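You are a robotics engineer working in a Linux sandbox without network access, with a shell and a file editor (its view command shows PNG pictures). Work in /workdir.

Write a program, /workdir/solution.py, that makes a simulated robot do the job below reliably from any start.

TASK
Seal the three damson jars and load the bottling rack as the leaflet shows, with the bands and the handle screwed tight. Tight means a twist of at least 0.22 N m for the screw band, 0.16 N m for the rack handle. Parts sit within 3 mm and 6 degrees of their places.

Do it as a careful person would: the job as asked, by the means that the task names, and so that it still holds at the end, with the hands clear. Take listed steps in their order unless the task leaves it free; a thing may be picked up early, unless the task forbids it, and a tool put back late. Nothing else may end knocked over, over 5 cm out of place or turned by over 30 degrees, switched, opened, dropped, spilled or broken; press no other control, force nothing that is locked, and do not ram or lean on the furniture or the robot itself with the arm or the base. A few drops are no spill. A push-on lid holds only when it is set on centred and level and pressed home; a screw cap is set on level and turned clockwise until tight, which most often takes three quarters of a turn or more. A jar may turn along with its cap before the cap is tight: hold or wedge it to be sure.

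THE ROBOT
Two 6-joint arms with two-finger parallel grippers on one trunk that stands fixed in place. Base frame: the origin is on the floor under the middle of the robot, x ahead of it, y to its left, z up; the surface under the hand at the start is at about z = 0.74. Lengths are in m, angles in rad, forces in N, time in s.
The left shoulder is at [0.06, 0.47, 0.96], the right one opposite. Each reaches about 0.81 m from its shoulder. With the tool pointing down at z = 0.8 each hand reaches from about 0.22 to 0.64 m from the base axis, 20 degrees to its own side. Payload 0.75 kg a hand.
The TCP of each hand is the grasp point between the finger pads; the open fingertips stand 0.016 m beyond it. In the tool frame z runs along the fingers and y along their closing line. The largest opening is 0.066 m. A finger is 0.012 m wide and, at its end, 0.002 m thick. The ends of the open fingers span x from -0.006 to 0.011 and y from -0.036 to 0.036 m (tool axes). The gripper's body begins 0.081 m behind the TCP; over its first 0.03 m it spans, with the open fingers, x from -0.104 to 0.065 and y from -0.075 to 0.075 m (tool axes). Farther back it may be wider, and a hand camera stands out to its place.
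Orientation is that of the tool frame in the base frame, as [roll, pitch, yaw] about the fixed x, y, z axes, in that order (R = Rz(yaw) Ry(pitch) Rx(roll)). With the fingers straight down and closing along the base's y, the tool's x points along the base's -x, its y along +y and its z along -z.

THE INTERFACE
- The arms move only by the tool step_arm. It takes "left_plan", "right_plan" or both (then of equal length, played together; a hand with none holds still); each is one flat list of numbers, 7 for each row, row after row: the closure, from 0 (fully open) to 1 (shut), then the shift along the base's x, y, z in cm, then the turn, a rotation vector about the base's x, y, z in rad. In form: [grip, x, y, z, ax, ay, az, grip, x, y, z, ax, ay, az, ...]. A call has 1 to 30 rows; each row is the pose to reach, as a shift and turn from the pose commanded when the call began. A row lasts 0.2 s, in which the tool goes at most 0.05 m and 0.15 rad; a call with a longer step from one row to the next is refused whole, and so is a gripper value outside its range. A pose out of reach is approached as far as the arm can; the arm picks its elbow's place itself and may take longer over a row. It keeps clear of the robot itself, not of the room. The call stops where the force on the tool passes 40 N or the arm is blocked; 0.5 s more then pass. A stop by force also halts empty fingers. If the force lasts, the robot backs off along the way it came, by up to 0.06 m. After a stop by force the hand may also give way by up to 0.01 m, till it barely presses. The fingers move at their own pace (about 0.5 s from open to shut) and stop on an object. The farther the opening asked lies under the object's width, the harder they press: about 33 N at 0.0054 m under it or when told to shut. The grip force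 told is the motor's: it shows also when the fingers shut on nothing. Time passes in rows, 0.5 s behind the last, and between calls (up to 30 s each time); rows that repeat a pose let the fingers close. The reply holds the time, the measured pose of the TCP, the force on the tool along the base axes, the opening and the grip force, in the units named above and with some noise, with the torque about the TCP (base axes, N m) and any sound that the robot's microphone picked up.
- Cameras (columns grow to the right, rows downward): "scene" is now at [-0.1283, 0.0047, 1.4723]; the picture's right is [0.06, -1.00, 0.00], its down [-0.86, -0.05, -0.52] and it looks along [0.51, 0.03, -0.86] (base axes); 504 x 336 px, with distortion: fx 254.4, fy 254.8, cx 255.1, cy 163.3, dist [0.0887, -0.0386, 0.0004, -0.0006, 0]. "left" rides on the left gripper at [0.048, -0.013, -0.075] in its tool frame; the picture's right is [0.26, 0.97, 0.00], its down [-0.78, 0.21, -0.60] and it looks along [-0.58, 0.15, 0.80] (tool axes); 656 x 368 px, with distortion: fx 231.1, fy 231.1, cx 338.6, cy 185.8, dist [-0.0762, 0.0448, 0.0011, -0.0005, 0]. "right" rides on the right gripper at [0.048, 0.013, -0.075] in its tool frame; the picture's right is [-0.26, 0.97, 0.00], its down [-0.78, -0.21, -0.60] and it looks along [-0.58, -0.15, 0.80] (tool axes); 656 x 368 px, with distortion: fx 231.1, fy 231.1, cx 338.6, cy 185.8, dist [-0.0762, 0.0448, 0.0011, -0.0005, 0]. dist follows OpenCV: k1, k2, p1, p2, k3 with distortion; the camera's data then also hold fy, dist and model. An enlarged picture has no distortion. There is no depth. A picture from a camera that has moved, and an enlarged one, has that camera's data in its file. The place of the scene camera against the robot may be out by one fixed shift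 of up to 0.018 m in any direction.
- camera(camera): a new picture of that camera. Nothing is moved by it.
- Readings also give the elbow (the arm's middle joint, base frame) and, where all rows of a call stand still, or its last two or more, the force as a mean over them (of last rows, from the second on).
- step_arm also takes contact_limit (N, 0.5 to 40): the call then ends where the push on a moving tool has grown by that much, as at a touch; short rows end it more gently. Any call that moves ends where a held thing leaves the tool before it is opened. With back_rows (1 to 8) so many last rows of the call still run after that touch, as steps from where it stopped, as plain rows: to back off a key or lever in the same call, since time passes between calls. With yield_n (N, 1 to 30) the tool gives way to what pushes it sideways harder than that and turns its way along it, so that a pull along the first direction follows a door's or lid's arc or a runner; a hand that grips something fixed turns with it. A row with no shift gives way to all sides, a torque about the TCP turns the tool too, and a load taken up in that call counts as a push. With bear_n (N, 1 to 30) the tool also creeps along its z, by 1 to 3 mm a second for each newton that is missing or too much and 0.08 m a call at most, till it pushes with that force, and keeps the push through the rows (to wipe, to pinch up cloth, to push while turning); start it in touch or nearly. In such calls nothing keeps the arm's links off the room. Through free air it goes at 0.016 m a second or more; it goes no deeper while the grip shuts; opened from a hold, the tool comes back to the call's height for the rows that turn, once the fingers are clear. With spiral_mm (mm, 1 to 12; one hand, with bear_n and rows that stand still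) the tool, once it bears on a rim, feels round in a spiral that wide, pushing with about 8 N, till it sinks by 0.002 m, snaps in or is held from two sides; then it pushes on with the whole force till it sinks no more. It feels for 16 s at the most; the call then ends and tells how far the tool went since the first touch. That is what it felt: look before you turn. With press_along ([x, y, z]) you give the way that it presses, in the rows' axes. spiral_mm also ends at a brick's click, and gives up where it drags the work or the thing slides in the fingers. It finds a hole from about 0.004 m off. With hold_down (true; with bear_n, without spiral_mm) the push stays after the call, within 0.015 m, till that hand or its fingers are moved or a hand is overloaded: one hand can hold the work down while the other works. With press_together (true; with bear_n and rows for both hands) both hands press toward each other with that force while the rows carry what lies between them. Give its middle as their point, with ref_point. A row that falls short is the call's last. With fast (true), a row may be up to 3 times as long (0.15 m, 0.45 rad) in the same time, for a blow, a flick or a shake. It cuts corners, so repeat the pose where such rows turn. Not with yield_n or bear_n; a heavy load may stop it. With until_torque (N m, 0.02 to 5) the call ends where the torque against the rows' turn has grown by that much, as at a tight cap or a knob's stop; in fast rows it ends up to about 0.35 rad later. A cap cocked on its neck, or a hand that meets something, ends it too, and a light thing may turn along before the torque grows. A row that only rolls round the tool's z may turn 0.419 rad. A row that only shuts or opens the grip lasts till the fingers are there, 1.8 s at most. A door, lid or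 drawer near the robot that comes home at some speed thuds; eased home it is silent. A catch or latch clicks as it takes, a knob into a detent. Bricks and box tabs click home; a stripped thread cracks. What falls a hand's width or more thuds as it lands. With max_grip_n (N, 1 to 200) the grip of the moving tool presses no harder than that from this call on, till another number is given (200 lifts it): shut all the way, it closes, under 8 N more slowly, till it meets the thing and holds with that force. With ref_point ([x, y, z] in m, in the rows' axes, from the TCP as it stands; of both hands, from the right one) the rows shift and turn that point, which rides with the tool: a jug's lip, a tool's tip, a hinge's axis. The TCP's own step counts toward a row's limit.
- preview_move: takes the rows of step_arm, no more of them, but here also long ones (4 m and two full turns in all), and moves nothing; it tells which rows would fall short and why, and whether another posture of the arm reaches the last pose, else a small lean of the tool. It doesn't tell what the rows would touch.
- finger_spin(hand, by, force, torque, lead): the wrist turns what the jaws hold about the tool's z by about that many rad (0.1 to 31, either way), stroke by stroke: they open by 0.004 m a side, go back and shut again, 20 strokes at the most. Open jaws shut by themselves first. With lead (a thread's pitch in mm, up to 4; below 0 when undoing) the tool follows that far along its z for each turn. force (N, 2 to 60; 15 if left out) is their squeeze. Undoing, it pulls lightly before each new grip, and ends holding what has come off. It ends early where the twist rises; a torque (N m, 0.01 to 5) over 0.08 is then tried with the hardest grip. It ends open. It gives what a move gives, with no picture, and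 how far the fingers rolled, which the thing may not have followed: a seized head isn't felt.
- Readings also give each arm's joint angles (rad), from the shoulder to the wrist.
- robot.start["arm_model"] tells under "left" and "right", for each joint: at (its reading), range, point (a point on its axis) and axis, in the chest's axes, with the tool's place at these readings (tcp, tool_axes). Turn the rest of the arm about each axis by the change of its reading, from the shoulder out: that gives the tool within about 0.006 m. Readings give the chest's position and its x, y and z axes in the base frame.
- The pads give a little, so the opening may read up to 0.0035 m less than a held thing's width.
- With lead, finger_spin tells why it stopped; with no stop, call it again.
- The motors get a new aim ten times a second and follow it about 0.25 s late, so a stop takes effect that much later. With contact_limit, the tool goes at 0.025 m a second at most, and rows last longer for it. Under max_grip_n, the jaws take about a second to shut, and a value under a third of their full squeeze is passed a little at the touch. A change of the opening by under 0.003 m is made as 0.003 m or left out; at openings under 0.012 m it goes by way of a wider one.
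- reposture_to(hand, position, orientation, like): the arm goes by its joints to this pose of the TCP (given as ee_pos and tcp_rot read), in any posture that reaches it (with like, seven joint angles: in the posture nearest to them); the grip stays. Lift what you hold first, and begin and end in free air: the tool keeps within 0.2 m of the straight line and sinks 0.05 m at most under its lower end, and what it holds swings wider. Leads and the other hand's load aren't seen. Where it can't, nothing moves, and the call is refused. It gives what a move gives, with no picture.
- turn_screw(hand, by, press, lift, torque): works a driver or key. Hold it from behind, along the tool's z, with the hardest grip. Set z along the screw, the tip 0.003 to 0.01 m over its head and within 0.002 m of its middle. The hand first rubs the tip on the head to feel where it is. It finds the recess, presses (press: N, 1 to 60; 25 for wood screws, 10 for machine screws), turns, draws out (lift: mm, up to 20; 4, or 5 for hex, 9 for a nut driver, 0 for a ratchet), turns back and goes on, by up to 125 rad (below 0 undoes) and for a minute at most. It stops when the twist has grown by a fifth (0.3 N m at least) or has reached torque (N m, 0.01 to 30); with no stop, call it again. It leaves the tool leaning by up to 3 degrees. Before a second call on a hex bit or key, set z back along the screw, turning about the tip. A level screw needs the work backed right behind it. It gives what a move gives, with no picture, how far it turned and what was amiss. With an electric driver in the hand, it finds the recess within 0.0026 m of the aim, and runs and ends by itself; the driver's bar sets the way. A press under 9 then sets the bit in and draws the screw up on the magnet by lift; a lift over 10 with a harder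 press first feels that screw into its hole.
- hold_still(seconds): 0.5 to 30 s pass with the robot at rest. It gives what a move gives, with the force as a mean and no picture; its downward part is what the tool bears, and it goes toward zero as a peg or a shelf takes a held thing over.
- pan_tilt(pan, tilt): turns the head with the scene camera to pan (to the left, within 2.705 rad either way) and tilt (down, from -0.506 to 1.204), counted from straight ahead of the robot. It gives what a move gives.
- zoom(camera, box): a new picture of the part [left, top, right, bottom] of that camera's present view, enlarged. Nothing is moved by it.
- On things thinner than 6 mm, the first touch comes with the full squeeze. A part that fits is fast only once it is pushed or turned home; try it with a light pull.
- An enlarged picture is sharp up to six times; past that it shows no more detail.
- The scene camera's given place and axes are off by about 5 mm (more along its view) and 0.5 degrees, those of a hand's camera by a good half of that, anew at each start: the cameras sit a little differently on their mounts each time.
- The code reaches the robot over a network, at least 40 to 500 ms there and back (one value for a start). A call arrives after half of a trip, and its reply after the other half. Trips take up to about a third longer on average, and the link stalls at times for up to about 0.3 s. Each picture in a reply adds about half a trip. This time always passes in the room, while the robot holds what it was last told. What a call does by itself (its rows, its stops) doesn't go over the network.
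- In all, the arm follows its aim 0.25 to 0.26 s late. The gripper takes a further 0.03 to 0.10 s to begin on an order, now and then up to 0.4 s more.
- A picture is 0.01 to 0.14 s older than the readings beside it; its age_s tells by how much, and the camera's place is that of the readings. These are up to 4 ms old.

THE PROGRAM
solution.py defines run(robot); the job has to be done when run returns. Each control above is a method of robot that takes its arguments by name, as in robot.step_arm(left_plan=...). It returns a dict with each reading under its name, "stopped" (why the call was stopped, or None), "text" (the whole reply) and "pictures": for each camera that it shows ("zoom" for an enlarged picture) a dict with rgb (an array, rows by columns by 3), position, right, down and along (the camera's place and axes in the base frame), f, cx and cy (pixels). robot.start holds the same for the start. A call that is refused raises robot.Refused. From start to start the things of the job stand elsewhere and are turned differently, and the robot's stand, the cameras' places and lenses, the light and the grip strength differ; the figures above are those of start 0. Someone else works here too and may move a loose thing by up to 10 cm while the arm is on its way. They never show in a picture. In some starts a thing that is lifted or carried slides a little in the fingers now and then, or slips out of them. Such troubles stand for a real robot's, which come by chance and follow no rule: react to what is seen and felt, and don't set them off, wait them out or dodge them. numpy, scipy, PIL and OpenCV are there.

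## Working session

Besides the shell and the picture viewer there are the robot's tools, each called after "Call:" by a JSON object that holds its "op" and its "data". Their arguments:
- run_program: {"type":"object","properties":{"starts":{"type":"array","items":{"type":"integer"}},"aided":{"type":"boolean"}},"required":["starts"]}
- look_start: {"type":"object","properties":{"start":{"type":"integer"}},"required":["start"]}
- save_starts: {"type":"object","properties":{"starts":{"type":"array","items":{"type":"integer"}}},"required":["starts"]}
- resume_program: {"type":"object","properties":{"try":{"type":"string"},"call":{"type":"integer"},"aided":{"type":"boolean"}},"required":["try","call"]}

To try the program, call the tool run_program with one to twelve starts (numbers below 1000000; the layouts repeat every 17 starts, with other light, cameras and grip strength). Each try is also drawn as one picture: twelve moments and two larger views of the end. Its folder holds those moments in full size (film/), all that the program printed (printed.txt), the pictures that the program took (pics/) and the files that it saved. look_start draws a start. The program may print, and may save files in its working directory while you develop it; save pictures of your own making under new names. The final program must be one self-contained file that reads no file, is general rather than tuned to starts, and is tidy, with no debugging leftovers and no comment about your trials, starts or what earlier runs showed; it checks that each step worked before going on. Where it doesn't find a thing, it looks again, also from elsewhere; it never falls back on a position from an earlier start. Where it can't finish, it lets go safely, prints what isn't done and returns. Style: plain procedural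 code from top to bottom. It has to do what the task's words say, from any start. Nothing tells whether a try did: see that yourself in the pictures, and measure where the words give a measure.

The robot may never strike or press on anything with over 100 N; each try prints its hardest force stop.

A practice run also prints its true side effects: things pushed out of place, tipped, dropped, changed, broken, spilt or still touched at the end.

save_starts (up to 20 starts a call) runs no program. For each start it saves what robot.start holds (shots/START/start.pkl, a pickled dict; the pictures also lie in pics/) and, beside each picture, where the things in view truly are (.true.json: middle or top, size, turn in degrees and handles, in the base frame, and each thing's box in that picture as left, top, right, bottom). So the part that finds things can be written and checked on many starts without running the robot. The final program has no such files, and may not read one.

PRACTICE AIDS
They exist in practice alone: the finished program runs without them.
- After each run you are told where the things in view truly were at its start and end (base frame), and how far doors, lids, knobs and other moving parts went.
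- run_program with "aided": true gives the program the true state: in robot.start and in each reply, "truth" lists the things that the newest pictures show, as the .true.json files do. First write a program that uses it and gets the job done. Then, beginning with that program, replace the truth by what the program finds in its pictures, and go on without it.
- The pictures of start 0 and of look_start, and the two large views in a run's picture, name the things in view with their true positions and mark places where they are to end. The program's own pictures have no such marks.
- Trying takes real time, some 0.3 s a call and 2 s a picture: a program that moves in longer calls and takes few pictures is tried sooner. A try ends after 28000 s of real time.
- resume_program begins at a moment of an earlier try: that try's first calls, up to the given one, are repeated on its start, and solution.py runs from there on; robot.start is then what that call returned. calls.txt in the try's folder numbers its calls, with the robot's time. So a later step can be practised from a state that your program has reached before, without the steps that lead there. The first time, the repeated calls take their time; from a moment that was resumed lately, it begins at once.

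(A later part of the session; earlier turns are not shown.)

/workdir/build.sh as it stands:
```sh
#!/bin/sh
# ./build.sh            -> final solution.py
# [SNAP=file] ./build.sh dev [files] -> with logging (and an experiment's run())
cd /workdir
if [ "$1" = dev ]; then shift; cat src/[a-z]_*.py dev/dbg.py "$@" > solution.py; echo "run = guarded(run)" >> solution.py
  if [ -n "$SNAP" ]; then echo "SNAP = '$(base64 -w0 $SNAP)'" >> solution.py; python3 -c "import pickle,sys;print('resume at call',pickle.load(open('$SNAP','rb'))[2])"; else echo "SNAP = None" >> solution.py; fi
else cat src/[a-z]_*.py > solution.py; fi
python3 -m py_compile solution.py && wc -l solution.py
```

```bash
cd /workdir && cat src/j_steps.py; cat dev/dbg.py
```

```text
# ---------------------------------------------------------------- putting parts in their places

# How far (m) a part may be off its seat's middle and still go in.
PLAY = {"jar": 0.002, "lid": 0.001, "band": 0.0012, "handle": 0.0006, "thermometer": 0.0015}
# Where it is tried, one after the other, in units of that play.
TRIES = [np.zeros(3)] * 2 + [r * heading(a) for r, n in ((1.1, 4), (2.0, 8)) for a in np.arange(n) * 2 * np.pi / n]


def bases(kind, place):
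    """The parts that a part of this kind is put on; they move as one."""
    return [WORLD["rack"]] if BASE[kind] == "rack" else [part for part in stack(place) if part["kind"] != kind]


def look_over(hand, place, tool, rises, search, reach=0.05):
    """Hold the part over its seat, by one of the rises, and see both; gives the tool pose that seats it."""
    part = ARM[hand]["held"]
    kind, under = part["kind"], bases(part["kind"], place)
    rim = seat_of(kind, place)[0] + DEPTH[kind] * UP
    look_from(hand, tool, rises, under[0], rim, reach)
    around = surroundings(under[0]["kind"], under[0]["pose"], search + 0.003)
    view = check_grip(hand, around[np.linalg.norm(around - rim, axis=1) < 0.1])
    found = refit(view, under, search, [0.004, 0.004, 0.0015, 0.004, 0.004, 0.02], 0.0007)
    if found and kind in SEAT_LEAN and reach < 0.05:
        ends = np.array([rim, part["pose"][0]])[:, None] + lattice([-18, 18], [-18, 18], [-14, 10])
        view = hand_view(hand, ends.reshape(-1, 3))
        refit(view, under, 0.0, [0.001, 0.001, 0.0002, 0.0005, 0.0005, 0.002], 0.0005)
        see_foot(view)
    if not found:
        raise RuntimeError(f"the {under[0]['kind']} is not where it was")
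    return tool_for(hand, seat_of(kind, place), tool, [part] + stack(place))


def lower(hand, tool, seat):
    """Lower the held part into its seat; tells whether it has got down.

    It passes the rim by the shoulder alone, whose scatter does not take it off its way.
    """
    arm, kind = ARM[hand], ARM[hand]["held"]["kind"]
    foot, rim, slack = arm["held"]["grip"][0], DEPTH[kind], [PLAY[kind] / 3, PLAY[kind] / 3, 0.002, 0.02]
    travel(hand, reachable(hand, shifted(tool, (rim + 0.009) * UP)))
    way = jacobian(hand, arm["q"], foot)[:3, 1]
    settle(hand, shifted(tool, rim * UP + 0.005 * way / way[2]), foot, slack, 24, way / way[2])
    over, stalls = height_over(hand, seat) - rim, 0
    while over > -0.002 and stalls < 2:
        depth = min(over + 0.004, 0.0045 if stalls else 0.009)
        drive(hand, [arm["q"] - np.eye(6)[1] * share * depth / way[2] for share in (0.4, 0.7, 1)], free=False)
        before, over = over, height_over(hand, seat) - rim
        stalls += before - over < 0.7 * depth
    if over > -0.002:
        return False
    glide(hand, shifted(tool, -0.003 * UP), 0.004, free=False)
    return height_over(hand, seat) < (0.012 if kind == "jar" else 0.003)


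def in_place(part, place):
    kind = part["kind"]
    off = part["pose"][0] - seat_of(kind, place)[0]
    return norm(off[:2]) < (0.007 if kind == "jar" else 0.004) and off[2] < 0.0035 and angle(part["pose"][1][:, 2], UP) < 0.1


def hold_over_lip(hand, tool, place):
    """A ring is let go just over its jar's lip, since the finger inside it cannot follow it down."""
    lip = base_of("ring", place)["pose"][0][2] + HEIGHT["jar"]
    tool = shifted(tool, (lip + 0.0007 - TABLE - headroom(carried(tool, tool_spheres(hand)))) * UP)
    glide(hand, shifted(tool, 0.006 * UP))
    settle(hand, tool, ARM[hand]["held"]["grip"][0], [0.0003, 0.0003, 0.0015, 0.02], 12)


def sits(hand, part, place):
    """Look whether a part that was let go sits level and centred in its place."""
    kind = part["kind"]
    part["pose"] = seat = seat_of(kind, place)
    top = seat[0] + HEIGHT[kind] * UP
    if in_sight(hand, ARM[hand]["q"], kind, seat, top) < 0.75:
        look_from(hand, tool_pose(hand), (0.0, 0.025), part, top)
    view, sway = hand_view(hand, surroundings(kind, seat, 0.015)), 0.005 if kind == "jar" else 0.08
    if not refit(view, [part], 0.007, [0.003] * 3 + [sway] * 3, 0.001, 0.3 * (BASE[kind] == "jar")):
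        raise RuntimeError(f"the {kind} is not seen in its place")
    return in_place(part, place)


def centre_ring(ring, place):
    """Push a ring that hangs on its jar's lip to the middle, between the jaws, so that it drops; gives the hand."""
    jar, off = base_of("ring", place), unit((ring["pose"][0] - seat_of("ring", place)[0]) * [1, 1, 0])
    choices, spheres = [], hand_spheres(MAX_OPENING)
    for hand, grip, spin in itertools.product(SIDE, grips("jar"), spins(jar["pose"])):
        grip = dict(grip, pose=shifted(grip["pose"], -0.009 * grip["pose"][1][:, 2]))
        tool = tool_at(jar["pose"], grip, spin)
        cost = stance_cost(hand, tool, spheres, [ring] + stack(place)) + abs(grip["lean"]) - 8 * abs(tool[1][:, 1] @ off)
        choices.append((cost, hand, grip, tool))
    _, hand, grip, tool = min(choices, key=lambda choice: choice[0])
    reach_round(hand, jar, grip, tool)
    set_jaws(hand, 0.05, 10)
    let_go(hand, MAX_OPENING)
    return hand


def accept(hand, part, place):
    """Note a part as done if it sits in its place, or can be made to."""
    for attempt in range(5 if part["kind"] == "ring" else 1):
        if sits(centre_ring(part, place) if attempt else hand, part, place):
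            part.update(place=place, done=True)
            return True
    return False


def put_in(hand, place):
    """Put the held part in its place, let go and check it."""
    part = ARM[hand]["held"]
    kind = part["kind"]
    tool = stance(hand, seat_of(kind, place), part["hold"], [part] + stack(place), DEPTH[kind] + 0.015)
    if BASE[kind] == "rack":
        tool = look_over(hand, place, tool, np.array([0.11, 0.13]) - SEAT[kind], 0.012)
    for offset in TRIES:
        if kind in SEAT_LEAN:
            tool = look_over(hand, place, tool, DEPTH[kind] + np.array([0.01, 0.02]), 0.004, 0.018)
        else:
            tool = look_over(hand, place, tool, DEPTH[kind] + np.array([0.018, 0.035, 0.055]), 0.008)
        if kind == "ring":
            hold_over_lip(hand, tool, place)
            break
        if lower(hand, shifted(tool, PLAY[kind] * offset), seat_of(kind, place)):
            if kind not in SEAT_LEAN or check_grip(hand) and in_place(part, place):
                break
        glide(hand, shifted(tool, (DEPTH[kind] + 0.008) * UP), 0.004, free=False)
    else:
        raise RuntimeError(f"the {kind} does not go into its place")
    let_go(hand, part["hold"]["opening"])
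    if not accept(hand, part, place):
        raise RuntimeError(f"the {kind} does not sit right")


def adopt(kind):
    """Have a close look at the parts that are not known to be in a place but seem to be."""
    for part, place in itertools.product(loose(kind), open_places(kind)):
        seat = middle(kind, seat_of(kind, place))
        if not part.get("done") and norm(middle(kind, part["pose"]) - seat) < 0.015:
            choices = [(hand, q) for hand in SIDE for q in viewpoints(hand, seat, 0.2, 0.115)]
            hand, q = min(choices, key=lambda choice: posture_cost(choice[1]))
            park(OTHER[hand])
            travel(hand, q)
            accept(hand, part, place)


# ---------------------------------------------------------------- screwing tight

# The twist (N m) to stop at, which leaves a margin over the one asked for, and the grip (N) for running down the thread.
TIGHT = {"band": 0.42, "handle": 0.3}
RUNNING_GRIP = {"band": 200, "handle": 14}
BAND_THREAD = 10.8  # rad: more than a band turns before it meets the lid


def press(force):
    return np.r_[-force * UP, 0, 0, 0]


def twist(reply, hand, axis):
    """The torque that the part puts up against a clockwise turn."""
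    return float(np.dot(reply[hand + "_wrist_torque"], axis))


def longest_stroke(part):
    """The hand, the grip and the tool poses for turning a seated part."""
    skip, pose = stack(part["place"]), (part["pose"][0], EYE)
    strokes = [(hand, grip, best_stroke(hand, pose, grip, skip)) for hand in SIDE for grip in grips(part["kind"])
               if 0 <= grip["lean"] < 0.8 and grip["cost"] < 1]
    best = max(strokes, key=lambda stroke: len(stroke[2]) * (1 - stroke[1]["lean"]))
    if len(best[2]) < 4:
        raise RuntimeError(f"the {part['kind']} cannot be turned")
    return best


def run_down(part, most):
    """Turn a part on by one stroke, of most rad at the most; gives how far, and whether the twist has risen."""
    hand, grip, tools = longest_stroke(part)
    tool = grasp(hand, part, grip, tools[0], RUNNING_GRIP[part["kind"]])
    centre, turned, risen = part["pose"][0], 0.0, False
    for steps in np.array_split(np.arange(1, len(tools)), (len(tools) + 2) // 4):
        level = shifted(tool, (tool_pose(hand)[0] - tool[0]) * UP)
        path = [joints_for(hand, moved(level, centre, np.r_[0, 0, 0, -step * STROKE_STEP * UP])) for step in steps]
        if turned > most or risen or any(q is None for q in path):
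            break
        risen = twist(drive(hand, path, press(4), free=False), hand, UP) > 0.12 + 0.3 * grip["lean"]
        turned = steps[-1] * STROKE_STEP
    let_go(hand, grip["opening"])
    return turned, risen


def tighten(part):
    """Turn a part on in small steps till its twist is reached; tells whether it was.

    A jar would turn along, so it is tilted towards the rack's middle till it wedges in its cup.
    """
    kind = part["kind"]
    hand, grip, tools = longest_stroke(part)
    pivot, tight = np.r_[part["pose"][0][:2], TABLE + 0.015], False
    inward = unit((WORLD["rack"]["pose"][0] - pivot) * [1, 1, 0])
    starts = tools[1:max(2, len(tools) - 7)]
    tool = grasp(hand, part, grip, max(starts, key=lambda tool: abs(rz(-0.3) @ tool[1][:, 1] @ inward)), 200)
    pivot[:2] = part["pose"][0][:2]
    way = unit(rz(-0.3) @ tool[1][:, 1] * [1, 1, 0])
    hinge = cross(UP, way) * np.sign(way @ inward)

    def wrench(turned, tilt, force):
        pose = moved(tool, pivot, np.r_[0, 0, 0, -turned * UP])
        pose = moved(pose, pivot, np.r_[0.03 * np.sin(min(tilt, 0.12)) * UP, tilt * hinge])
        return twist(glide(hand, pose, 0.004, push=press(force), free=False), hand, turn(tilt * hinge) @ UP)

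    tilts = np.radians(np.minimum(10.5 + 0.3 * np.arange(20), 15)) * (kind == "band")
    wrench(0.0, tilts[0], 8)
    for i, tilt in enumerate(tilts):
        turned = (i + 1) * (0.04 if kind == "band" else 0.02)
        tight = wrench(turned, tilt, 8) > TIGHT[kind]
        if tight:
            break
    wrench(turned - 0.03, 0.0, 0)
    let_go(hand, grip["opening"])
    return tight


def screw(part):
    """Screw a band or the handle down and tight."""
    left = BAND_THREAD if part["kind"] == "band" else 40.0
    for _ in range(16):
        turned, risen = run_down(part, left)
        left -= turned
        if risen or left < 0.2:
            if tighten(part):
                part["tight"] = True
                return
            left = max(left, 2.5)
    raise RuntimeError(f"the {part['kind']} does not get tight")


# ======== DEV ONLY ========
import pickle, time, traceback, os
np.set_printoptions(precision=1, suppress=True, linewidth=200)
DBG = {"n": 0, "calls": 0, "log": [], "views": [], "truth": None, "t0": time.time(), "fits": 0, "last": {}}
_print = print
def say(*a):
    with open("debug.txt", "a") as f: _print(f"[{DBG['calls']}]", *a, file=f)
def print(*a):
    import sys
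    if sys.exc_info()[0]: say("TRACE", sys.exc_info()[0].__name__, [f"{t.name}:{t.lineno}" for t in traceback.extract_tb(sys.exc_info()[2]) if t.name != "g"])
    say("PRINT", *a); _print(f"[{DBG['calls']}]", *[str(x)[:150] for x in a], flush=True)
_order = order
def order(name, **k):
    r = _order(name, **k); DBG["calls"] += 1; DBG["last"] = r
    if r.get("truth") is not None:
        new = r["truth"]; DBG["truth"] = new + [t for t in DBG["truth"] or [] if not any(t["name"] == u["name"] and norm(np.subtract(t["centre"], u["centre"])) < 0.04 for u in new)][:40]; DBG["truth_now"] = new
        for t in r["truth"]: DBG.setdefault("all", {})[t["name"], tuple(np.round(t["centre"], 2))] = t
    DBG["log"].append(dict(n=DBG["calls"], name=name, args=k, r={a: b for a, b in r.items() if a not in ("pictures", "text", "truth")},
                           arm={h: {a: np.copy(ARM[h].get(a)) for a in ("q", "aim", "sag", "band")} for h in ARM}))
    if r.get("stopped"): say("STOPPED", name, r["stopped"])
    for key in r:
        if "sound" in key or "reach" in key or "heard" in key: say("REPLY", key, r[key])
    return r
def keep_view(view):
    if "id" not in view:
        view["id"] = len(DBG["views"])
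        DBG["views"].append(dict({k: view[k] for k in ("pose", "fx", "fy", "cx", "cy", "dist", "q", "tool") if k in view}, id=view["id"], call=DBG["calls"], truth=DBG.get("truth_now"), fits=[],
                                 jpg=cv2.imencode(".jpg", view["rgb"][..., ::-1], [1, 96, cv2.IMWRITE_JPEG_SAMPLING_FACTOR, 0x111111])[1], mask=np.packbits(view["mask"]), shape=view["mask"].shape))
    return DBG["views"][view["id"]]
_hand_view = hand_view
def hand_view(hand, points=None):
    v = _hand_view(hand, points); keep_view(v).update(hand=hand, width=ARM[hand]["width"]); return v
_align = align
def align(views, parts, spread, search=0.0, covers=(), reach=0.001, roll=0.0):
    o = dict(roll=roll); f = _align(views, parts, spread, search, covers, reach, roll)
    if DBG.get("quiet"): return f
    c = middle(*parts[0])
    keep_view(views[0])["fits"].append(dict(parts=parts, spread=spread, search=search, covers=list(covers), reach=reach, o=o, fit=f, now=[(k, moved(p, c, f["motion"])) for k, p in parts]))
    if parts[0][0] != "rack" or f["good"] < 0.6 or "table" in WORLD: say(f"  fit v{views[0]['id']} {parts[0][0]} good {f['good']:.2f} n {f['count']} motion", f["motion"] * 1e3, "at", f["centre"] * 1e3)
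    return f
_solve = solve_errors
def solve_errors(s):
    r = _solve(s)
    if len(s) % 7 == 0: say("  solve", r, WORLD["rack"]["pose"][0] * 1e3)
    return r
NAMES = {"bottling rack": "rack", "damson jar": "jar", "rubber ring": "ring", "glass lid": "lid", "screw band": "band", "rack handle": "handle", "bottling thermometer": "thermometer"}
def truth_near(kind, p):
    T = [t for t in DBG["truth"] or [] if NAMES.get(t["name"]) == kind]
    if not T: return None
    t = min(T, key=lambda t: norm(np.array(t["centre"]) - p)); return (np.array(t["centre"]) * 1e3).round(1).tolist(), t["yaw"], t["tilt"]
def finish():
    if "lens" in ARM.get("left", {}): snap("end")
    pickle.dump(dict(log=DBG["log"], views=DBG["views"], arm={h: {k: v for k, v in a.items() if k != "lens"} for h, a in ARM.items()}, world={k: v for k, v in WORLD.items() if k != "robot"}, extra=DBG.get("extra"), all=DBG.get("all")), open("log.pkl", "wb"))
    print("done", "".join(p["kind"][0].upper() if p.get("tight") else p["kind"][0] for p in WORLD["parts"][1:] if p.get("done")), "t", DBG["last"].get("t"), "real", round(time.time() - DBG["t0"]), "cpu", round(time.process_time()), "pictures", len(DBG["views"]))
def snap(name):
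    arm = {h: dict(a, lens={k: (np.zeros(v.shape[:2] + (0,)) if k == "rgb" else v) for k, v in a["lens"].items() if k in ("rgb", "pose", "fx", "fy", "cx", "cy", "dist")}) for h, a in ARM.items()}
    pickle.dump((arm, {k: v for k, v in WORLD.items() if k != "robot"}, DBG["calls"]), open(f"snap_{name}.pkl", "wb")); say("snap", name)
def restore(robot):
    import base64
    arm, world, DBG["calls"] = pickle.loads(base64.b64decode(SNAP)); ARM.update(arm); WORLD.update(world, robot=robot); WORLD.setdefault("mishaps", []); take_readings(robot.start)
def guarded(f):
    def run(robot):
        try: f(robot)
        except Exception as e: print("CRASH", repr(e), [f"{t.name}:{t.lineno}" for t in traceback.extract_tb(e.__traceback__)[-5:]])
        finish()
    return run

def quietly(f):
    def g(*a, **k):
        q = DBG.get("quiet"); DBG["quiet"] = True
        try: return f(*a, **k)
        finally: DBG["quiet"] = q
    return g
_candidates = quietly(candidates)
def candidates(view, kind):
    F = _candidates(view, kind); d = keep_view(view); seen = []
    for f in F:
        if all(norm(f["centre"] - g["centre"]) > 0.025 for g in seen) and len(seen) < COUNT.get(kind, 1) + 1: seen.append(f)
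    d["fits"] += [dict(parts=[(kind, f["pose"])], now=[(kind, f["pose"])], covers=[], fit=f) for f in seen]
    say(f"  cand v{d['id']} {kind}", " ".join(f"{f['quality']:.2f}@{(f['centre'] * 1e3).round().astype(int).tolist()}" for f in seen)); return F
_inspect = inspect; _quality = quality
def inspect(part):
    best = []
    def q(views, kind, fit, covers): best.append((_quality(views, kind, fit, covers), len(best), fit, views, covers)); return best[-1][0]
    globals()["quality"] = q
    try: ok = quietly(_inspect)(part)
    finally: globals()["quality"] = _quality
    if best:
        s, _, f, views, covers = max(best)
        for v in views: keep_view(v)["fits"].append(dict(parts=[(part["kind"], f["pose"])], now=[(part["kind"], f["pose"])], covers=covers, fit=f))
        say(f"  inspect v{views[0]['id']} {part['kind']} {ok}", [round(float(b[0]), 2) for b in best], show(part))
    return ok
def show(part):
    k = part["kind"]; m = middle(k, part["pose"]); t = truth_near(k, m - WORLD.get("d", 0))
    return f"{k} {(m * 1e3).round().astype(int).tolist()} tilt {np.degrees(angle(part['pose'][1][:, 2], UP)):.0f}" + (f" err {((m - WORLD.get('d', 0)) * 1e3 - t[0]).round(1).tolist()} t{t[2]}" if t else "")
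_bearings = get_bearings
def get_bearings():
    _bearings(); t = truth_near("rack", np.zeros(3))
    if t: WORLD["d"] = np.r_[WORLD["rack"]["pose"][0][:2] - np.array(t[0][:2]) / 1e3, 0]
    say("bearings", WORLD.get("d", np.zeros(3)) * 1e3, "head", (compose(WORLD["head error"], WORLD["rack"]["pose"])[0] - WORLD["rack"]["pose"][0]) * 1e3, turn_of(WORLD["head error"][1]) * 1e3)

def wrap(name, before=None, after=None):
    f = globals()[name]
    def g(*a, **k):
        if before: before(*a, **k)
        r = f(*a, **k)
        if after: after(r, *a, **k)
        return r
    globals()[name] = g
def mark(*a, **k): DBG["snaps"] = DBG.get("snaps", 0) + 1; snap(f"{DBG['calls']}")
def truth_of(kind, p):
    T = [t for t in DBG.get("truth_now") or [] if NAMES.get(t["name"]) == kind and norm(np.array(t["centre"]) - p) < 0.06]
    t = min(T, key=lambda t: norm(np.array(t["centre"]) - p)) if T else None
    return f"{kind}:{(np.array(t['centre']) * 1e3).round().astype(int).tolist()} y{t['yaw']:.0f} t{t['tilt']}" if t else ""
def truths(part): return truth_of(part["kind"], middle(part["kind"], part["pose"])) + " " + (truth_of("jar", part["pose"][0] - 0.04 * UP) if BASE[part["kind"]] == "jar" else "")
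wrap("next_move", mark, lambda r, kind: say("PLAN", show(r[0]), r[1][0], "lean", round(np.degrees(grips(r[0]["kind"])[r[1][1]]["lean"])), "w", grips(r[0]["kind"])[r[1][1]]["width"], "->", r[2] if isinstance(r[2], int) else (r[2][0] * 1e3, r[2][1][:, 2])))
wrap("grasp", None, lambda r, hand, part, grip, tool, force: say("gripped", show(part), "width", ARM[hand]["width"], "force", DBG["last"][hand + "_grasp_force"], "off", (r[0] + r[1] @ grip["pad"] - compose(facing(part["pose"], grip, r), (grip["pad"], EYE))[0]) * 1e3, "moved", (tool_pose(hand)[0] - r[0]) * 1e3))
wrap("height_over", None, lambda r, hand, seat: say("  over", (compose(tool_pose(hand), ARM[hand]["held"]["grip"])[0] - seat[0]) * 1e3))
wrap("settle", None, lambda r, hand, pose, point, slack, *a: slack[0] < 0.001 and say("  settled %.1f" % r, (compose(tool_pose(hand), (point, EYE))[0] - compose(pose, (point, EYE))[0]) * 1e3))
wrap("sits", None, lambda r, hand, part, place: say("SITS", r, part["kind"], (part["pose"][0] - seat_of(part["kind"], place)[0]) * 1e3, "tilt %.1f" % np.degrees(angle(part["pose"][1][:, 2], UP)), truths(part)))
wrap("twist", None, lambda r, reply, hand, axis: say("  twist %.2f" % r, "roll lag %.0f" % ((ARM[hand]["aim"] - ARM[hand]["q"])[5] * 1e3), "z %.1f" % (tool_pose(hand)[0][2] * 1e3), "w", ARM[hand]["width"], *[truth_of(k, tool_pose(hand)[0] - dz * UP) for k, dz in (("band", 0), ("jar", .05), ("handle", .05), ("rack", .11))]))
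wrap("longest_stroke", mark, lambda r, part: say("STROKE", r[0], round(np.degrees(r[1]["lean"])), round(np.degrees(STROKE_STEP * (len(r[2]) - 1)))))
wrap("run_down", None, lambda r, part, most: say("RAN", round(np.degrees(r[0])), r[1]))
wrap("tighten", None, lambda r, part: say("TIGHT", r))
wrap("centre_ring", lambda *a: (mark(), say("CENTRE RING")))
wrap("survey", lambda: say("SURVEY"), lambda r: say("surveyed, missing", {k: missing(k) for k in COUNT if missing(k)}))
if os.path.exists("debug.txt"): os.remove("debug.txt")
```

```bash
cd /workdir && cat src/g_find.py; ./build.sh dev; python3 -m py_compile solution.py
```

```text
# ---------------------------------------------------------------- finding things on the table

COUNT = {"jar": 3, "handle": 1, "band": 3, "lid": 3, "ring": 3, "thermometer": 1}
# What gives a part away: how high up its axis that lies (mm), its radius (mm), the least share of that disc that shows
# it, and how far (mm) the part may then be from there.
CLUE = {"rack": (20, 70, 0.05, 50), "jar": (46, 28, 0.2, 32), "handle": (115, 17, 0.4, 14), "band": (11, 28, 0.1, 24),
        "lid": (5, 24, 0.15, 22), "ring": (1, 26, 0.05, 24), "thermometer": (70, 30, 0.04, 38)}
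# The tilts (degrees) in which those may lie that do not simply stand.
TILTS = {"ring": (0, 15, 30, 45, 60, 75), "handle": (0, 70, 80, 90, 100, 110),
         "thermometer": (0, 55, 67, 78, 92, 106, 125, 145, 163, 180)}


def mask_robot(view):
    """Mask what the robot's deck and arms cover."""
    rows, cols = view["mask"].shape
    u, v = np.meshgrid((np.arange(cols) - view["cx"]) / view["fx"], (np.arange(rows) - view["cy"]) / view["fy"])
    eye, R = view["pose"]
    ahead, down = R[0, 0] * u + R[0, 1] * v + R[0, 2], -(R[2, 0] * u + R[2, 1] * v + R[2, 2])
    edge = DECK[0][0] + DECK[1] + 0.004
    for z in (edge[2], TABLE):
        view["mask"] |= (eye[0] - edge[0]) * down + (eye[2] - z) * ahead < 0
    mask = np.uint8(view["mask"])
    for hand in () if "tool" in view else SIDE:
        for *centre, radius in arm_spheres(hand, ARM[hand]["q"], tool_spheres(hand)):
            pixel = np.clip(project(view, centre), -9e3, 9e3).astype(int).tolist()
            cv2.circle(mask, pixel, int((1.2 * radius + 0.015) / pixel_size(view, np.array(centre))), 1, -1)
    view["mask"] = mask > 0


def colours(view):
    """For each thing that has a colour of its own, where the view shows it; the table's colour is the measure."""
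    if "colours" not in view:
        pixels = project(view, table_grid(0.01))
        table = np.median(sample(view["log"], pixels)[in_view(view, pixels)], axis=0)
        r, g, b = np.moveaxis(view["log"] - table, 2, 0)
        red, yellow, dark = r - g, g - b, r + g + b < -2.4
        view["colours"] = {"ring": (red > 0.45) & (yellow > 0.15), "band": (red < 0.35) & (yellow > 0.52),
                           "lid": (red < -0.12) & (red - 0.6 * yellow < -0.14) & ~dark,
                           "jar": dark & (red - yellow > 0.08) & (yellow < 0.1),
                           "handle": dark & (red - yellow < 0.08) & (yellow < 0.1),
                           "wood": (red > 0.1) & (red < 0.4) & (yellow > 0.16) & (yellow < 0.5)}
    return view["colours"]


def silhouette(view, parts, grow=0.0):
    """The pixels that the parts (kind and pose) cover, with a margin in m."""
    mask = np.zeros(view["mask"].shape, np.uint8)
    circle = np.array([heading(a) for a in np.arange(16) * np.pi / 8])
    for kind, (p, R) in parts:
        for x, y, r_in, r_out, z0, z1, _ in SHAPE[kind]:
            rims = p + np.vstack([[x, y, z] + (r_out + grow) * circle for z in (z0 - grow, z1 + grow)]) @ R.T
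            if ((rims - view["pose"][0]) @ view["pose"][1][:, 2]).min() > 0.02:
                cv2.fillConvexPoly(mask, cv2.convexHull(np.clip(project(view, rims), -9e3, 9e3).astype(np.int32)), 1)
    return mask > 0


def known(*kinds):
    return [(part["kind"], part["pose"]) for part in WORLD["parts"] if part["kind"] in kinds and not part.get("hand")]


def lattice(x, y, z):
    return np.stack(np.meshgrid(x, y, z), -1).reshape(-1, 3) / 1e3


def scan(view, evidence, on, off, yaws, ahead=0.0):
    """The place and turn on the table where a thing's points `on` see most evidence and `off` least, and how well."""
    points, weights = np.vstack([on, off]), np.r_[np.full(len(on), 1 / len(on)), np.full(len(off), -1 / len(off))]
    places = table_grid(0.01).reshape(-1, 3) + [ahead, 0, 0]
    for blur in (6, 2):
        image, tried = cv2.GaussianBlur(np.float32(evidence & ~view["mask"]), (0, 0), blur), []
        for yaw in yaws:
            scores = sample(image, project(view, places[:, None] + points @ rz(yaw).T)) @ weights
            tried.append((scores.max(), yaw, places[scores.argmax()]))
        score, yaw, place = max(tried, key=lambda trial: trial[0])
        places = place + lattice(np.arange(-14, 15, 2), np.arange(-14, 15, 2), 0)
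        yaws = yaw + np.radians(np.arange(-8, 8.1, 1))
    return (place, rz(yaw)), score


def boxes(pose, *spans):
    """Boxes (pose and half size) from their corners in mm in a thing's frame."""
    return [(compose(pose, (np.add(low, high) / 2e3, EYE)), np.subtract(high, low) / 2e3) for low, high in spans]


def mask_leaflet(view):
    """Mask the leaflet, whose drawings look like parts, but not the jars that stand in front of it."""
    for (p, R), half in WORLD["boxes"].get("leaflet", ())[:1]:
        face = p + (half + 0.004) * lattice(-1e3, [-1e3, 1e3], np.linspace(-1e3, 1e3, 9)) @ R.T
        face = face[(face - view["pose"][0]) @ view["pose"][1][:, 2] > 0.02]
        if len(face):
            hull = cv2.convexHull(np.clip(project(view, face), -9e3, 9e3).astype(np.int32))
            sheet = cv2.fillConvexPoly(np.zeros(view["mask"].shape, np.uint8), hull, 1) > 0
            n = int(0.01 / pixel_size(view, p)) | 1
            dark = np.uint8(colours(view)["jar"] | colours(view)["handle"])
            blobs = cv2.connectedComponents(cv2.morphologyEx(dark, cv2.MORPH_OPEN, np.ones((n, n), np.uint8)))[1]
            standing = np.uint8(np.isin(blobs, blobs[~sheet & (blobs > 0)]))
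            view["mask"] |= sheet & (cv2.dilate(standing, np.ones((3 * n, 3 * n), np.uint8)) == 0)


def find_leaflet(view):
    """The leaflet leans back from its lower edge and is known by its printed frames."""
    lean, across = ry(np.radians(28)), np.linspace(-190, 190, 14)
    on = np.vstack([lattice(0, across, [8, 99]), lattice(0, [-206, 0, 206], [25, 50, 75, 125])])
    off = np.vstack([lattice(0, across, -14), lattice(0, [-226, -180, -30, 30, 180, 226], [30, 55])])
    edges = np.linalg.norm(edge_field(view, None, 1.0), axis=2) > 0.2
    pose, score = scan(view, edges, on @ lean.T, off @ lean.T, np.radians(np.arange(-24, 25, 3)), 0.25)
    if score > 0.3:
        WORLD["boxes"]["leaflet"] = boxes((pose[0], pose[1] @ lean), ((-2, -212, 0), (12, 212, 300))) \
            + boxes(pose, ((60, -212, 0), (200, 212, 110)))


def find_stands(view):
    """The wooden rest of the rings, and the wooden block with its peg and its socket."""
    wood = colours(view)["wood"] | colours(view)["ring"]
    for name, half, top, socket, others in (
            ("ring rest", 125, 10, np.zeros((0, 3)), [((-125, -12, 0), (125, 12, 18))]),
            ("peg block", 80, 20, lattice(50, [-5, 5], [55, 68]), [((39, -11, 0), (61, 11, 70)), ((-50, -5, 0), (-40, 5, 32))])):
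        rims = [np.vstack([lattice(np.linspace(-half - out, half + out, 8), [-30 - out, 30 + out], [0, top]),
                           lattice([-half - out, half + out], [-10, 10], [0, top])]) for out in (-3, 4)]
        yaws = np.radians(np.arange(0, 360 if len(socket) else 180, 10))
        pose, score = scan(view, wood, np.vstack([rims[0], socket]), rims[1], yaws)
        if score > 0.25:
            WORLD["boxes"][name] = boxes(pose, ((-half, -30, 0), (half, 30, top)), *others)
            rim = project(view, pose[0] + rims[1] @ pose[1].T).astype(np.int32)
            wood = cv2.fillConvexPoly(np.uint8(wood), cv2.convexHull(rim), 0) > 0


def unexplained(view):
    """The view without the coloured things and the edges of all that is known: what is left is bare metal."""
    coloured = np.uint8(sum(colours(view)[kind] for kind in ("ring", "band", "lid", "wood")) > 0)
    mask = cv2.erode(coloured, np.ones((5, 5), np.uint8))
    for kind, pose in known("rack", "lid", "ring"):
        for pixel in seen_edges(view, kind, pose, spacing=2.0)[1]:
            cv2.circle(mask, np.clip(pixel, -9e3, 9e3).astype(int).tolist(), 3, 1, -1)
    plain = {key: value for key, value in view.items() if isinstance(key, str)}
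    return dict(plain, mask=view["mask"] | (mask > 0) | silhouette(view, known("jar", "handle", "band"), 0.002))


def clues(view, kind):
    """Places that look as if a part of this kind, not known yet, might be there; the best first."""
    along, radius, least, reach = np.array(CLUE[kind]) / [1e3, 1e3, 1, 1e3]
    if kind in colours(view):
        others = known("jar", "band", "handle") if kind == "handle" else known(kind)
        evidence = np.float32(colours(view)[kind] & ~silhouette(view, others, 0.004))
    else:
        evidence = np.linalg.norm(edge_field(view, None, 1.5), axis=2)
    grid = table_grid(0.002, min(along, radius))
    pixels = project(view, grid)
    share = cv2.GaussianBlur(sample(evidence, pixels) * in_view(view, pixels), (0, 0), 0.6 * radius / 0.002)
    places = []
    while share.max() > least and len(places) < (10 if kind in colours(view) else 24):
        row, col = np.unravel_index(share.argmax(), share.shape)
        cv2.circle(share, (int(col), int(row)), int(max(1.2 * reach, 1.4 * radius) / 0.002), 0, -1)
        places.append(grid[row, col])
    return places


def attitudes(kind):
    """The turns of a part that are worth trying."""
    if kind == "rack":
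        return [rz(a) for a in np.radians(np.arange(0, 120, 8))]
    step = np.radians(30 if kind == "ring" else 10)
    return [rz(a) @ ry(tilt) for tilt in np.radians(TILTS.get(kind, (0,)))
            for a in np.linspace(0, 2 * np.pi, max(1, round(2 * np.pi * np.sin(tilt) ** 0.5 / step - 0.2)), endpoint=False)]


def resting(kind, R):
    """The height of a part's foot when it rests on the table, turned by R."""
    return TABLE - min(z * R[2, 2] - r * norm(R[:2, 2]) for _, _, _, r, z0, z1, _ in SHAPE[kind] for z in (z0, z1))


def best_shift(views, kind, pose, shifts, stride, covers):
    """The best match (score, pose) of a part after one of the shifts, which are a stride (m) apart."""
    score = 0
    for view in views:
        pixels = max(1.0, stride / pixel_size(view, middle(kind, pose)))
        score += match_shifts(view, [(kind, pose)], shifts, float(f"{pixels:.1g}"), covers, 1.3 * max(pixels, 3.0))
    return score.max() / len(views), shifted(pose, shifts[score.argmax()])


def hunt(views, kind, place, reach, lifts, covers):
    """Try a part in all attitudes round a place, this high (mm) over resting; gives the matches, the best first."""
    steps, found = np.linspace(-1e3 * reach, 1e3 * reach, 19), []
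    shifts, ray = lattice(steps, steps, lifts), unit(place - views[0]["pose"][0])
    for R in attitudes(kind):
        clue = R[:, 2] * CLUE[kind][0] / 1e3
        foot = place + ray * (resting(kind, R) + clue[2] - place[2]) / ray[2] - clue
        score, pose = best_shift(views, kind, (foot, R), shifts, reach / 9, covers)
        found.append((score * (0.4 + norm(cross(ray, R[:, 2])) if kind == "thermometer" else 1), pose))
    return sorted(found, key=lambda match: -match[0])


def polish(views, kind, pose, reach, sway, covers):
    """Fit a part that may be off by reach (m) and may lean by sway (rad) in any direction."""
    while reach > 0.0012:
        steps, leans = np.linspace(-1e3 * reach, 1e3 * reach, 9), np.linspace(-1e3 * sway, 1e3 * sway, 5)
        poses = [moved(pose, middle(kind, pose), np.r_[0, 0, 0, pose[1] @ lean]) for lean in lattice(leans, leans, 0)]
        pose = max((best_shift(views, kind, pose, lattice(steps, steps, steps), reach / 4, covers) for pose in poses),
                   key=lambda match: match[0])[1]
        reach, sway = 0.5 * reach, 0.5 * sway
    return align(views, [(kind, pose)], [0.003] * 3 + [0.05] * 3, 0.0, covers)


def quality(views, kind, fit, covers):
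    """How convincing a fit is: the share of its edges that are found, less for the wrong colours inside them."""
    shares = []
    for view in views:
        inside = silhouette(view, [(kind, fit["pose"])]) & ~view["mask"]
        if kind in colours(view):
            inside &= ~silhouette(view, covers)
            shares.append(colours(view)[kind][inside].sum() / (inside.sum() + 1) / (0.2 if kind in ("ring", "handle") else 0.4))
        else:
            shares.append(1.25 - 2 * sum(colour[inside].sum() for colour in colours(view).values()) / (inside.sum() + 1))
    axis = fit["pose"][1][:, 2]
    if kind == "ring":
        facing = max(abs(unit(fit["centre"] - view["pose"][0]) @ axis) for view in views)
        shares = np.minimum(shares, min(facing / 0.3, 0.9 + 0.1 * axis[2] ** 8))
    return fit["good"] * min(1.0, np.mean(shares), fit["count"] / 40)


def candidates(view, kind):
    """Fits of a part to the view wherever it may be, the most convincing first."""
    covers = known("jar", "handle", "band", "thermometer") if kind in ("band", "lid", "ring") else known("jar")
    searched = unexplained(view) if kind == "thermometer" else view
    matches = [match for place in clues(searched, kind)
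               for match in hunt([searched], kind, place, CLUE[kind][3] / 1e3, [0.0], covers)[:3]]
    if kind not in colours(view):
        matches = sorted(matches, key=lambda match: -match[0])[:15]
    height, sway = (0.004, 0.1) if kind in TILTS else (0.012, 0.03) if kind == "rack" else (0.0003, 0.002)
    spread = [0.01, 0.01, height, sway, sway, 0.1]
    fits = [align([view], [(kind, pose)], spread, 0.0, covers, CLUE[kind][3] / 1e4) for _, pose in matches]
    for fit in fits:
        fit["quality"] = quality([view], kind, fit, covers)
    return sorted(fits, key=lambda fit: -fit["quality"])


def others_than(*skip):
    return [(part["kind"], part["pose"]) for part in WORLD["parts"]
            if not part.get("hand") and not any(part is other for other in skip)]


def inspect(part):
    """Look at a part that may lie in any way from two sides; tells whether it is there."""
    kind, views = part["kind"], []
    target = middle(kind, part["pose"])
    choices = [(hand, q, unit(camera_pose(hand, q)[0] - target)) for hand in SIDE if ARM[hand]["held"] is None
               for q in viewpoints(hand, target, 0.25, 0.115)]
    for _ in range(2 if choices else 0):
        hand, q, way = min(choices, key=lambda c: posture_cost(c[1]) - 2 * c[2][2] - sum(
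            6 * min(0.7, angle(c[2], view["pose"][0] - target)) + (view["hand"] == c[0]) for view in views))
        park(OTHER[hand])
        travel(hand, q)
        views.append(hand_view(hand, target + 1e3 * (HEIGHT[kind] / 2 + 0.04) * lattice([-1, 1], [-1, 1], 0)))
        mask_robot(views[-1])
    if not views:
        return False
    covers = [(other, pose) for other, pose in others_than(part) if other != "ring"]
    clue = part["pose"][0] + part["pose"][1][:, 2] * CLUE[kind][0] / 1e3
    poses = [part["pose"]] + [pose for _, pose in hunt(views, kind, clue, 0.027, np.arange(0, 41, 4), covers)[:4]]
    fits = [polish(views, kind, pose, 0.007, 0.3 if kind == "ring" else 0.12, covers) for pose in poses]
    score, fit = max(((quality(views, kind, fit, covers), fit) for fit in fits), key=lambda pair: pair[0])
    part["pose"] = fit["pose"]
    return score > 0.4


def missing(kind):
    return COUNT[kind] - sum(part["kind"] == kind for part in WORLD["parts"])


def forget(part):
    WORLD["parts"] = [other for other in WORLD["parts"] if other is not part]


def laid_flat(view, pose):
    """A level ring lies on its rest or else on the table, which settles how far along the line of sight it is."""
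    ray = pose[0] - view["pose"][0]
    high, low = (pose[0] + ray * (TABLE + z - pose[0][2]) / ray[2] for z in (0.018, 0.0))
    return high if gap_to_boxes(np.r_[high, 0][None], "ring rest") < 0.012 else low, EYE


def gather(view):
    """Add the missing parts that this view shows."""
    for kind in [kind for kind in COUNT if missing(kind)]:
        tried = [middle(kind, pose) for _, pose in known(kind)]
        for fit in candidates(view, kind):
            apart = all(norm(fit["centre"] - centre) > 1.4 * RADIUS[kind] for centre in tried)
            if missing(kind) and apart and fit["quality"] > (0.5 if kind in ("ring", "thermometer") else 0.33):
                part = {"kind": kind, "pose": fit["pose"]}
                WORLD["parts"].append(part)
                tried.append(fit["centre"])
                if kind == "ring" and abs(fit["pose"][1][2, 2]) > 0.995:
                    part["pose"] = laid_flat(view, fit["pose"])
                elif kind in TILTS and not inspect(part):
                    forget(part)


def sweep():
    """Views from the hands over all of the table, beginning where the robot's deck hides it from the head."""
    for x in (0.27, 0.44, 0.61):
        for hand, y in (("left", 0.5), ("left", 0.22), ("right", -0.08), ("right", -0.38)):
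            target = np.array([x, y, TABLE])
            choices = viewpoints(hand, target, 0.32, 0.15, 400)
            if choices:
                park(OTHER[hand])
                travel(hand, min(choices, key=lambda q: norm(turn_of(tool_pose(hand, q)[1] @ DOWN.T) * [1, 0.6, 1.5])))
                view = hand_view(hand, target + lattice([-100, 100], [-150, 150], 0))
                mask_robot(view)
                mask_leaflet(view)
                yield view


def table_view():
    view = scene_view()
    view["pose"] = compose(WORLD["head error"], view["pose"])
    mask_robot(view)
    WORLD["boxes"].pop("leaflet", None)
    find_leaflet(view)
    mask_leaflet(view)
    return view


def find_rack(view):
    """The rack's pose, from this view or else from the hands."""
    for view in itertools.chain([view], sweep()):
        fits = candidates(view, "rack")
        if fits and fits[0]["quality"] > (0.4 if "rack" in WORLD else 0.5):
            p, R = fits[0]["pose"]
            return np.r_[p[:2], TABLE], rz(np.arctan2(R[1, 0], R[0, 0]))
    raise RuntimeError("the rack is not found")


def move_rack(pose):
    """Take the rack, with all that is on it, to have this pose."""
    change = compose(pose, invert(WORLD["rack"]["pose"]))
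    for part in WORLD["parts"]:
        if part.get("done"):
            part["pose"] = compose(change, part["pose"])


def get_bearings():
    """Find the rack, and by it learn the errors of both arms and of the head's camera."""
    WORLD["head error"], sightings = (np.zeros(3), EYE), []
    WORLD["rack"] = rack = {"kind": "rack", "pose": find_rack(table_view()), "done": True}
    WORLD["parts"] = [rack]
    for hand in SIDE:
        calibrate_arm(hand, sightings)
    view = scene_view()
    mask_robot(view)
    fit = align([view], [("rack", rack["pose"])], [0.015] * 3 + [0.009] * 3, 0.04, reach=0.003)
    if fit["good"] < 0.5:
        raise RuntimeError("the head does not see the rack where the hands did")
    WORLD["head error"] = compose(rack["pose"], invert(fit["pose"]))


def survey():
    """Forget the loose parts that are no longer seen where they were, and look for all that are missing."""
    view, rack = table_view(), WORLD["rack"]
    fit = align([view], [("rack", rack["pose"])], [0.005, 0.005, 0.001, 0.002, 0.002, 0.03], 0.008, others_than(rack))
    if fit["good"] < 0.45 or norm(fit["motion"][:3]) > 0.005:
        p, R = find_rack(view)
        move_rack((p, max((R @ rz(k * 2 * np.pi / 3) for k in range(3)), key=lambda R: R[:, 0] @ rack["pose"][1][:, 0])))
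    find_stands(view)
    for part in [part for part in WORLD["parts"] if not part.get("done") and not part.get("hand")]:
        covers = others_than(part)
        fit = align([view], [(part["kind"], part["pose"])], [0.005, 0.005, 0.0003] + [0.01] * 3, 0.008, covers)
        if quality([view], part["kind"], fit, covers) < 0.35 or norm(fit["motion"][:3]) > 0.009:
            forget(part)
    for view in itertools.chain([view], sweep()):
        gather(view)
        if not any(missing(kind) for kind in COUNT):
            break
    feet = [middle(*part) for part in others_than()] + [box[0][0] for spans in WORLD["boxes"].values() for box in spans]
    WORLD["table"] = cv2.convexHull(np.float32([*WORLD.get("table", ()), *np.array(feet)[:, :2]])).reshape(-1, 2)
2318 solution.py
```

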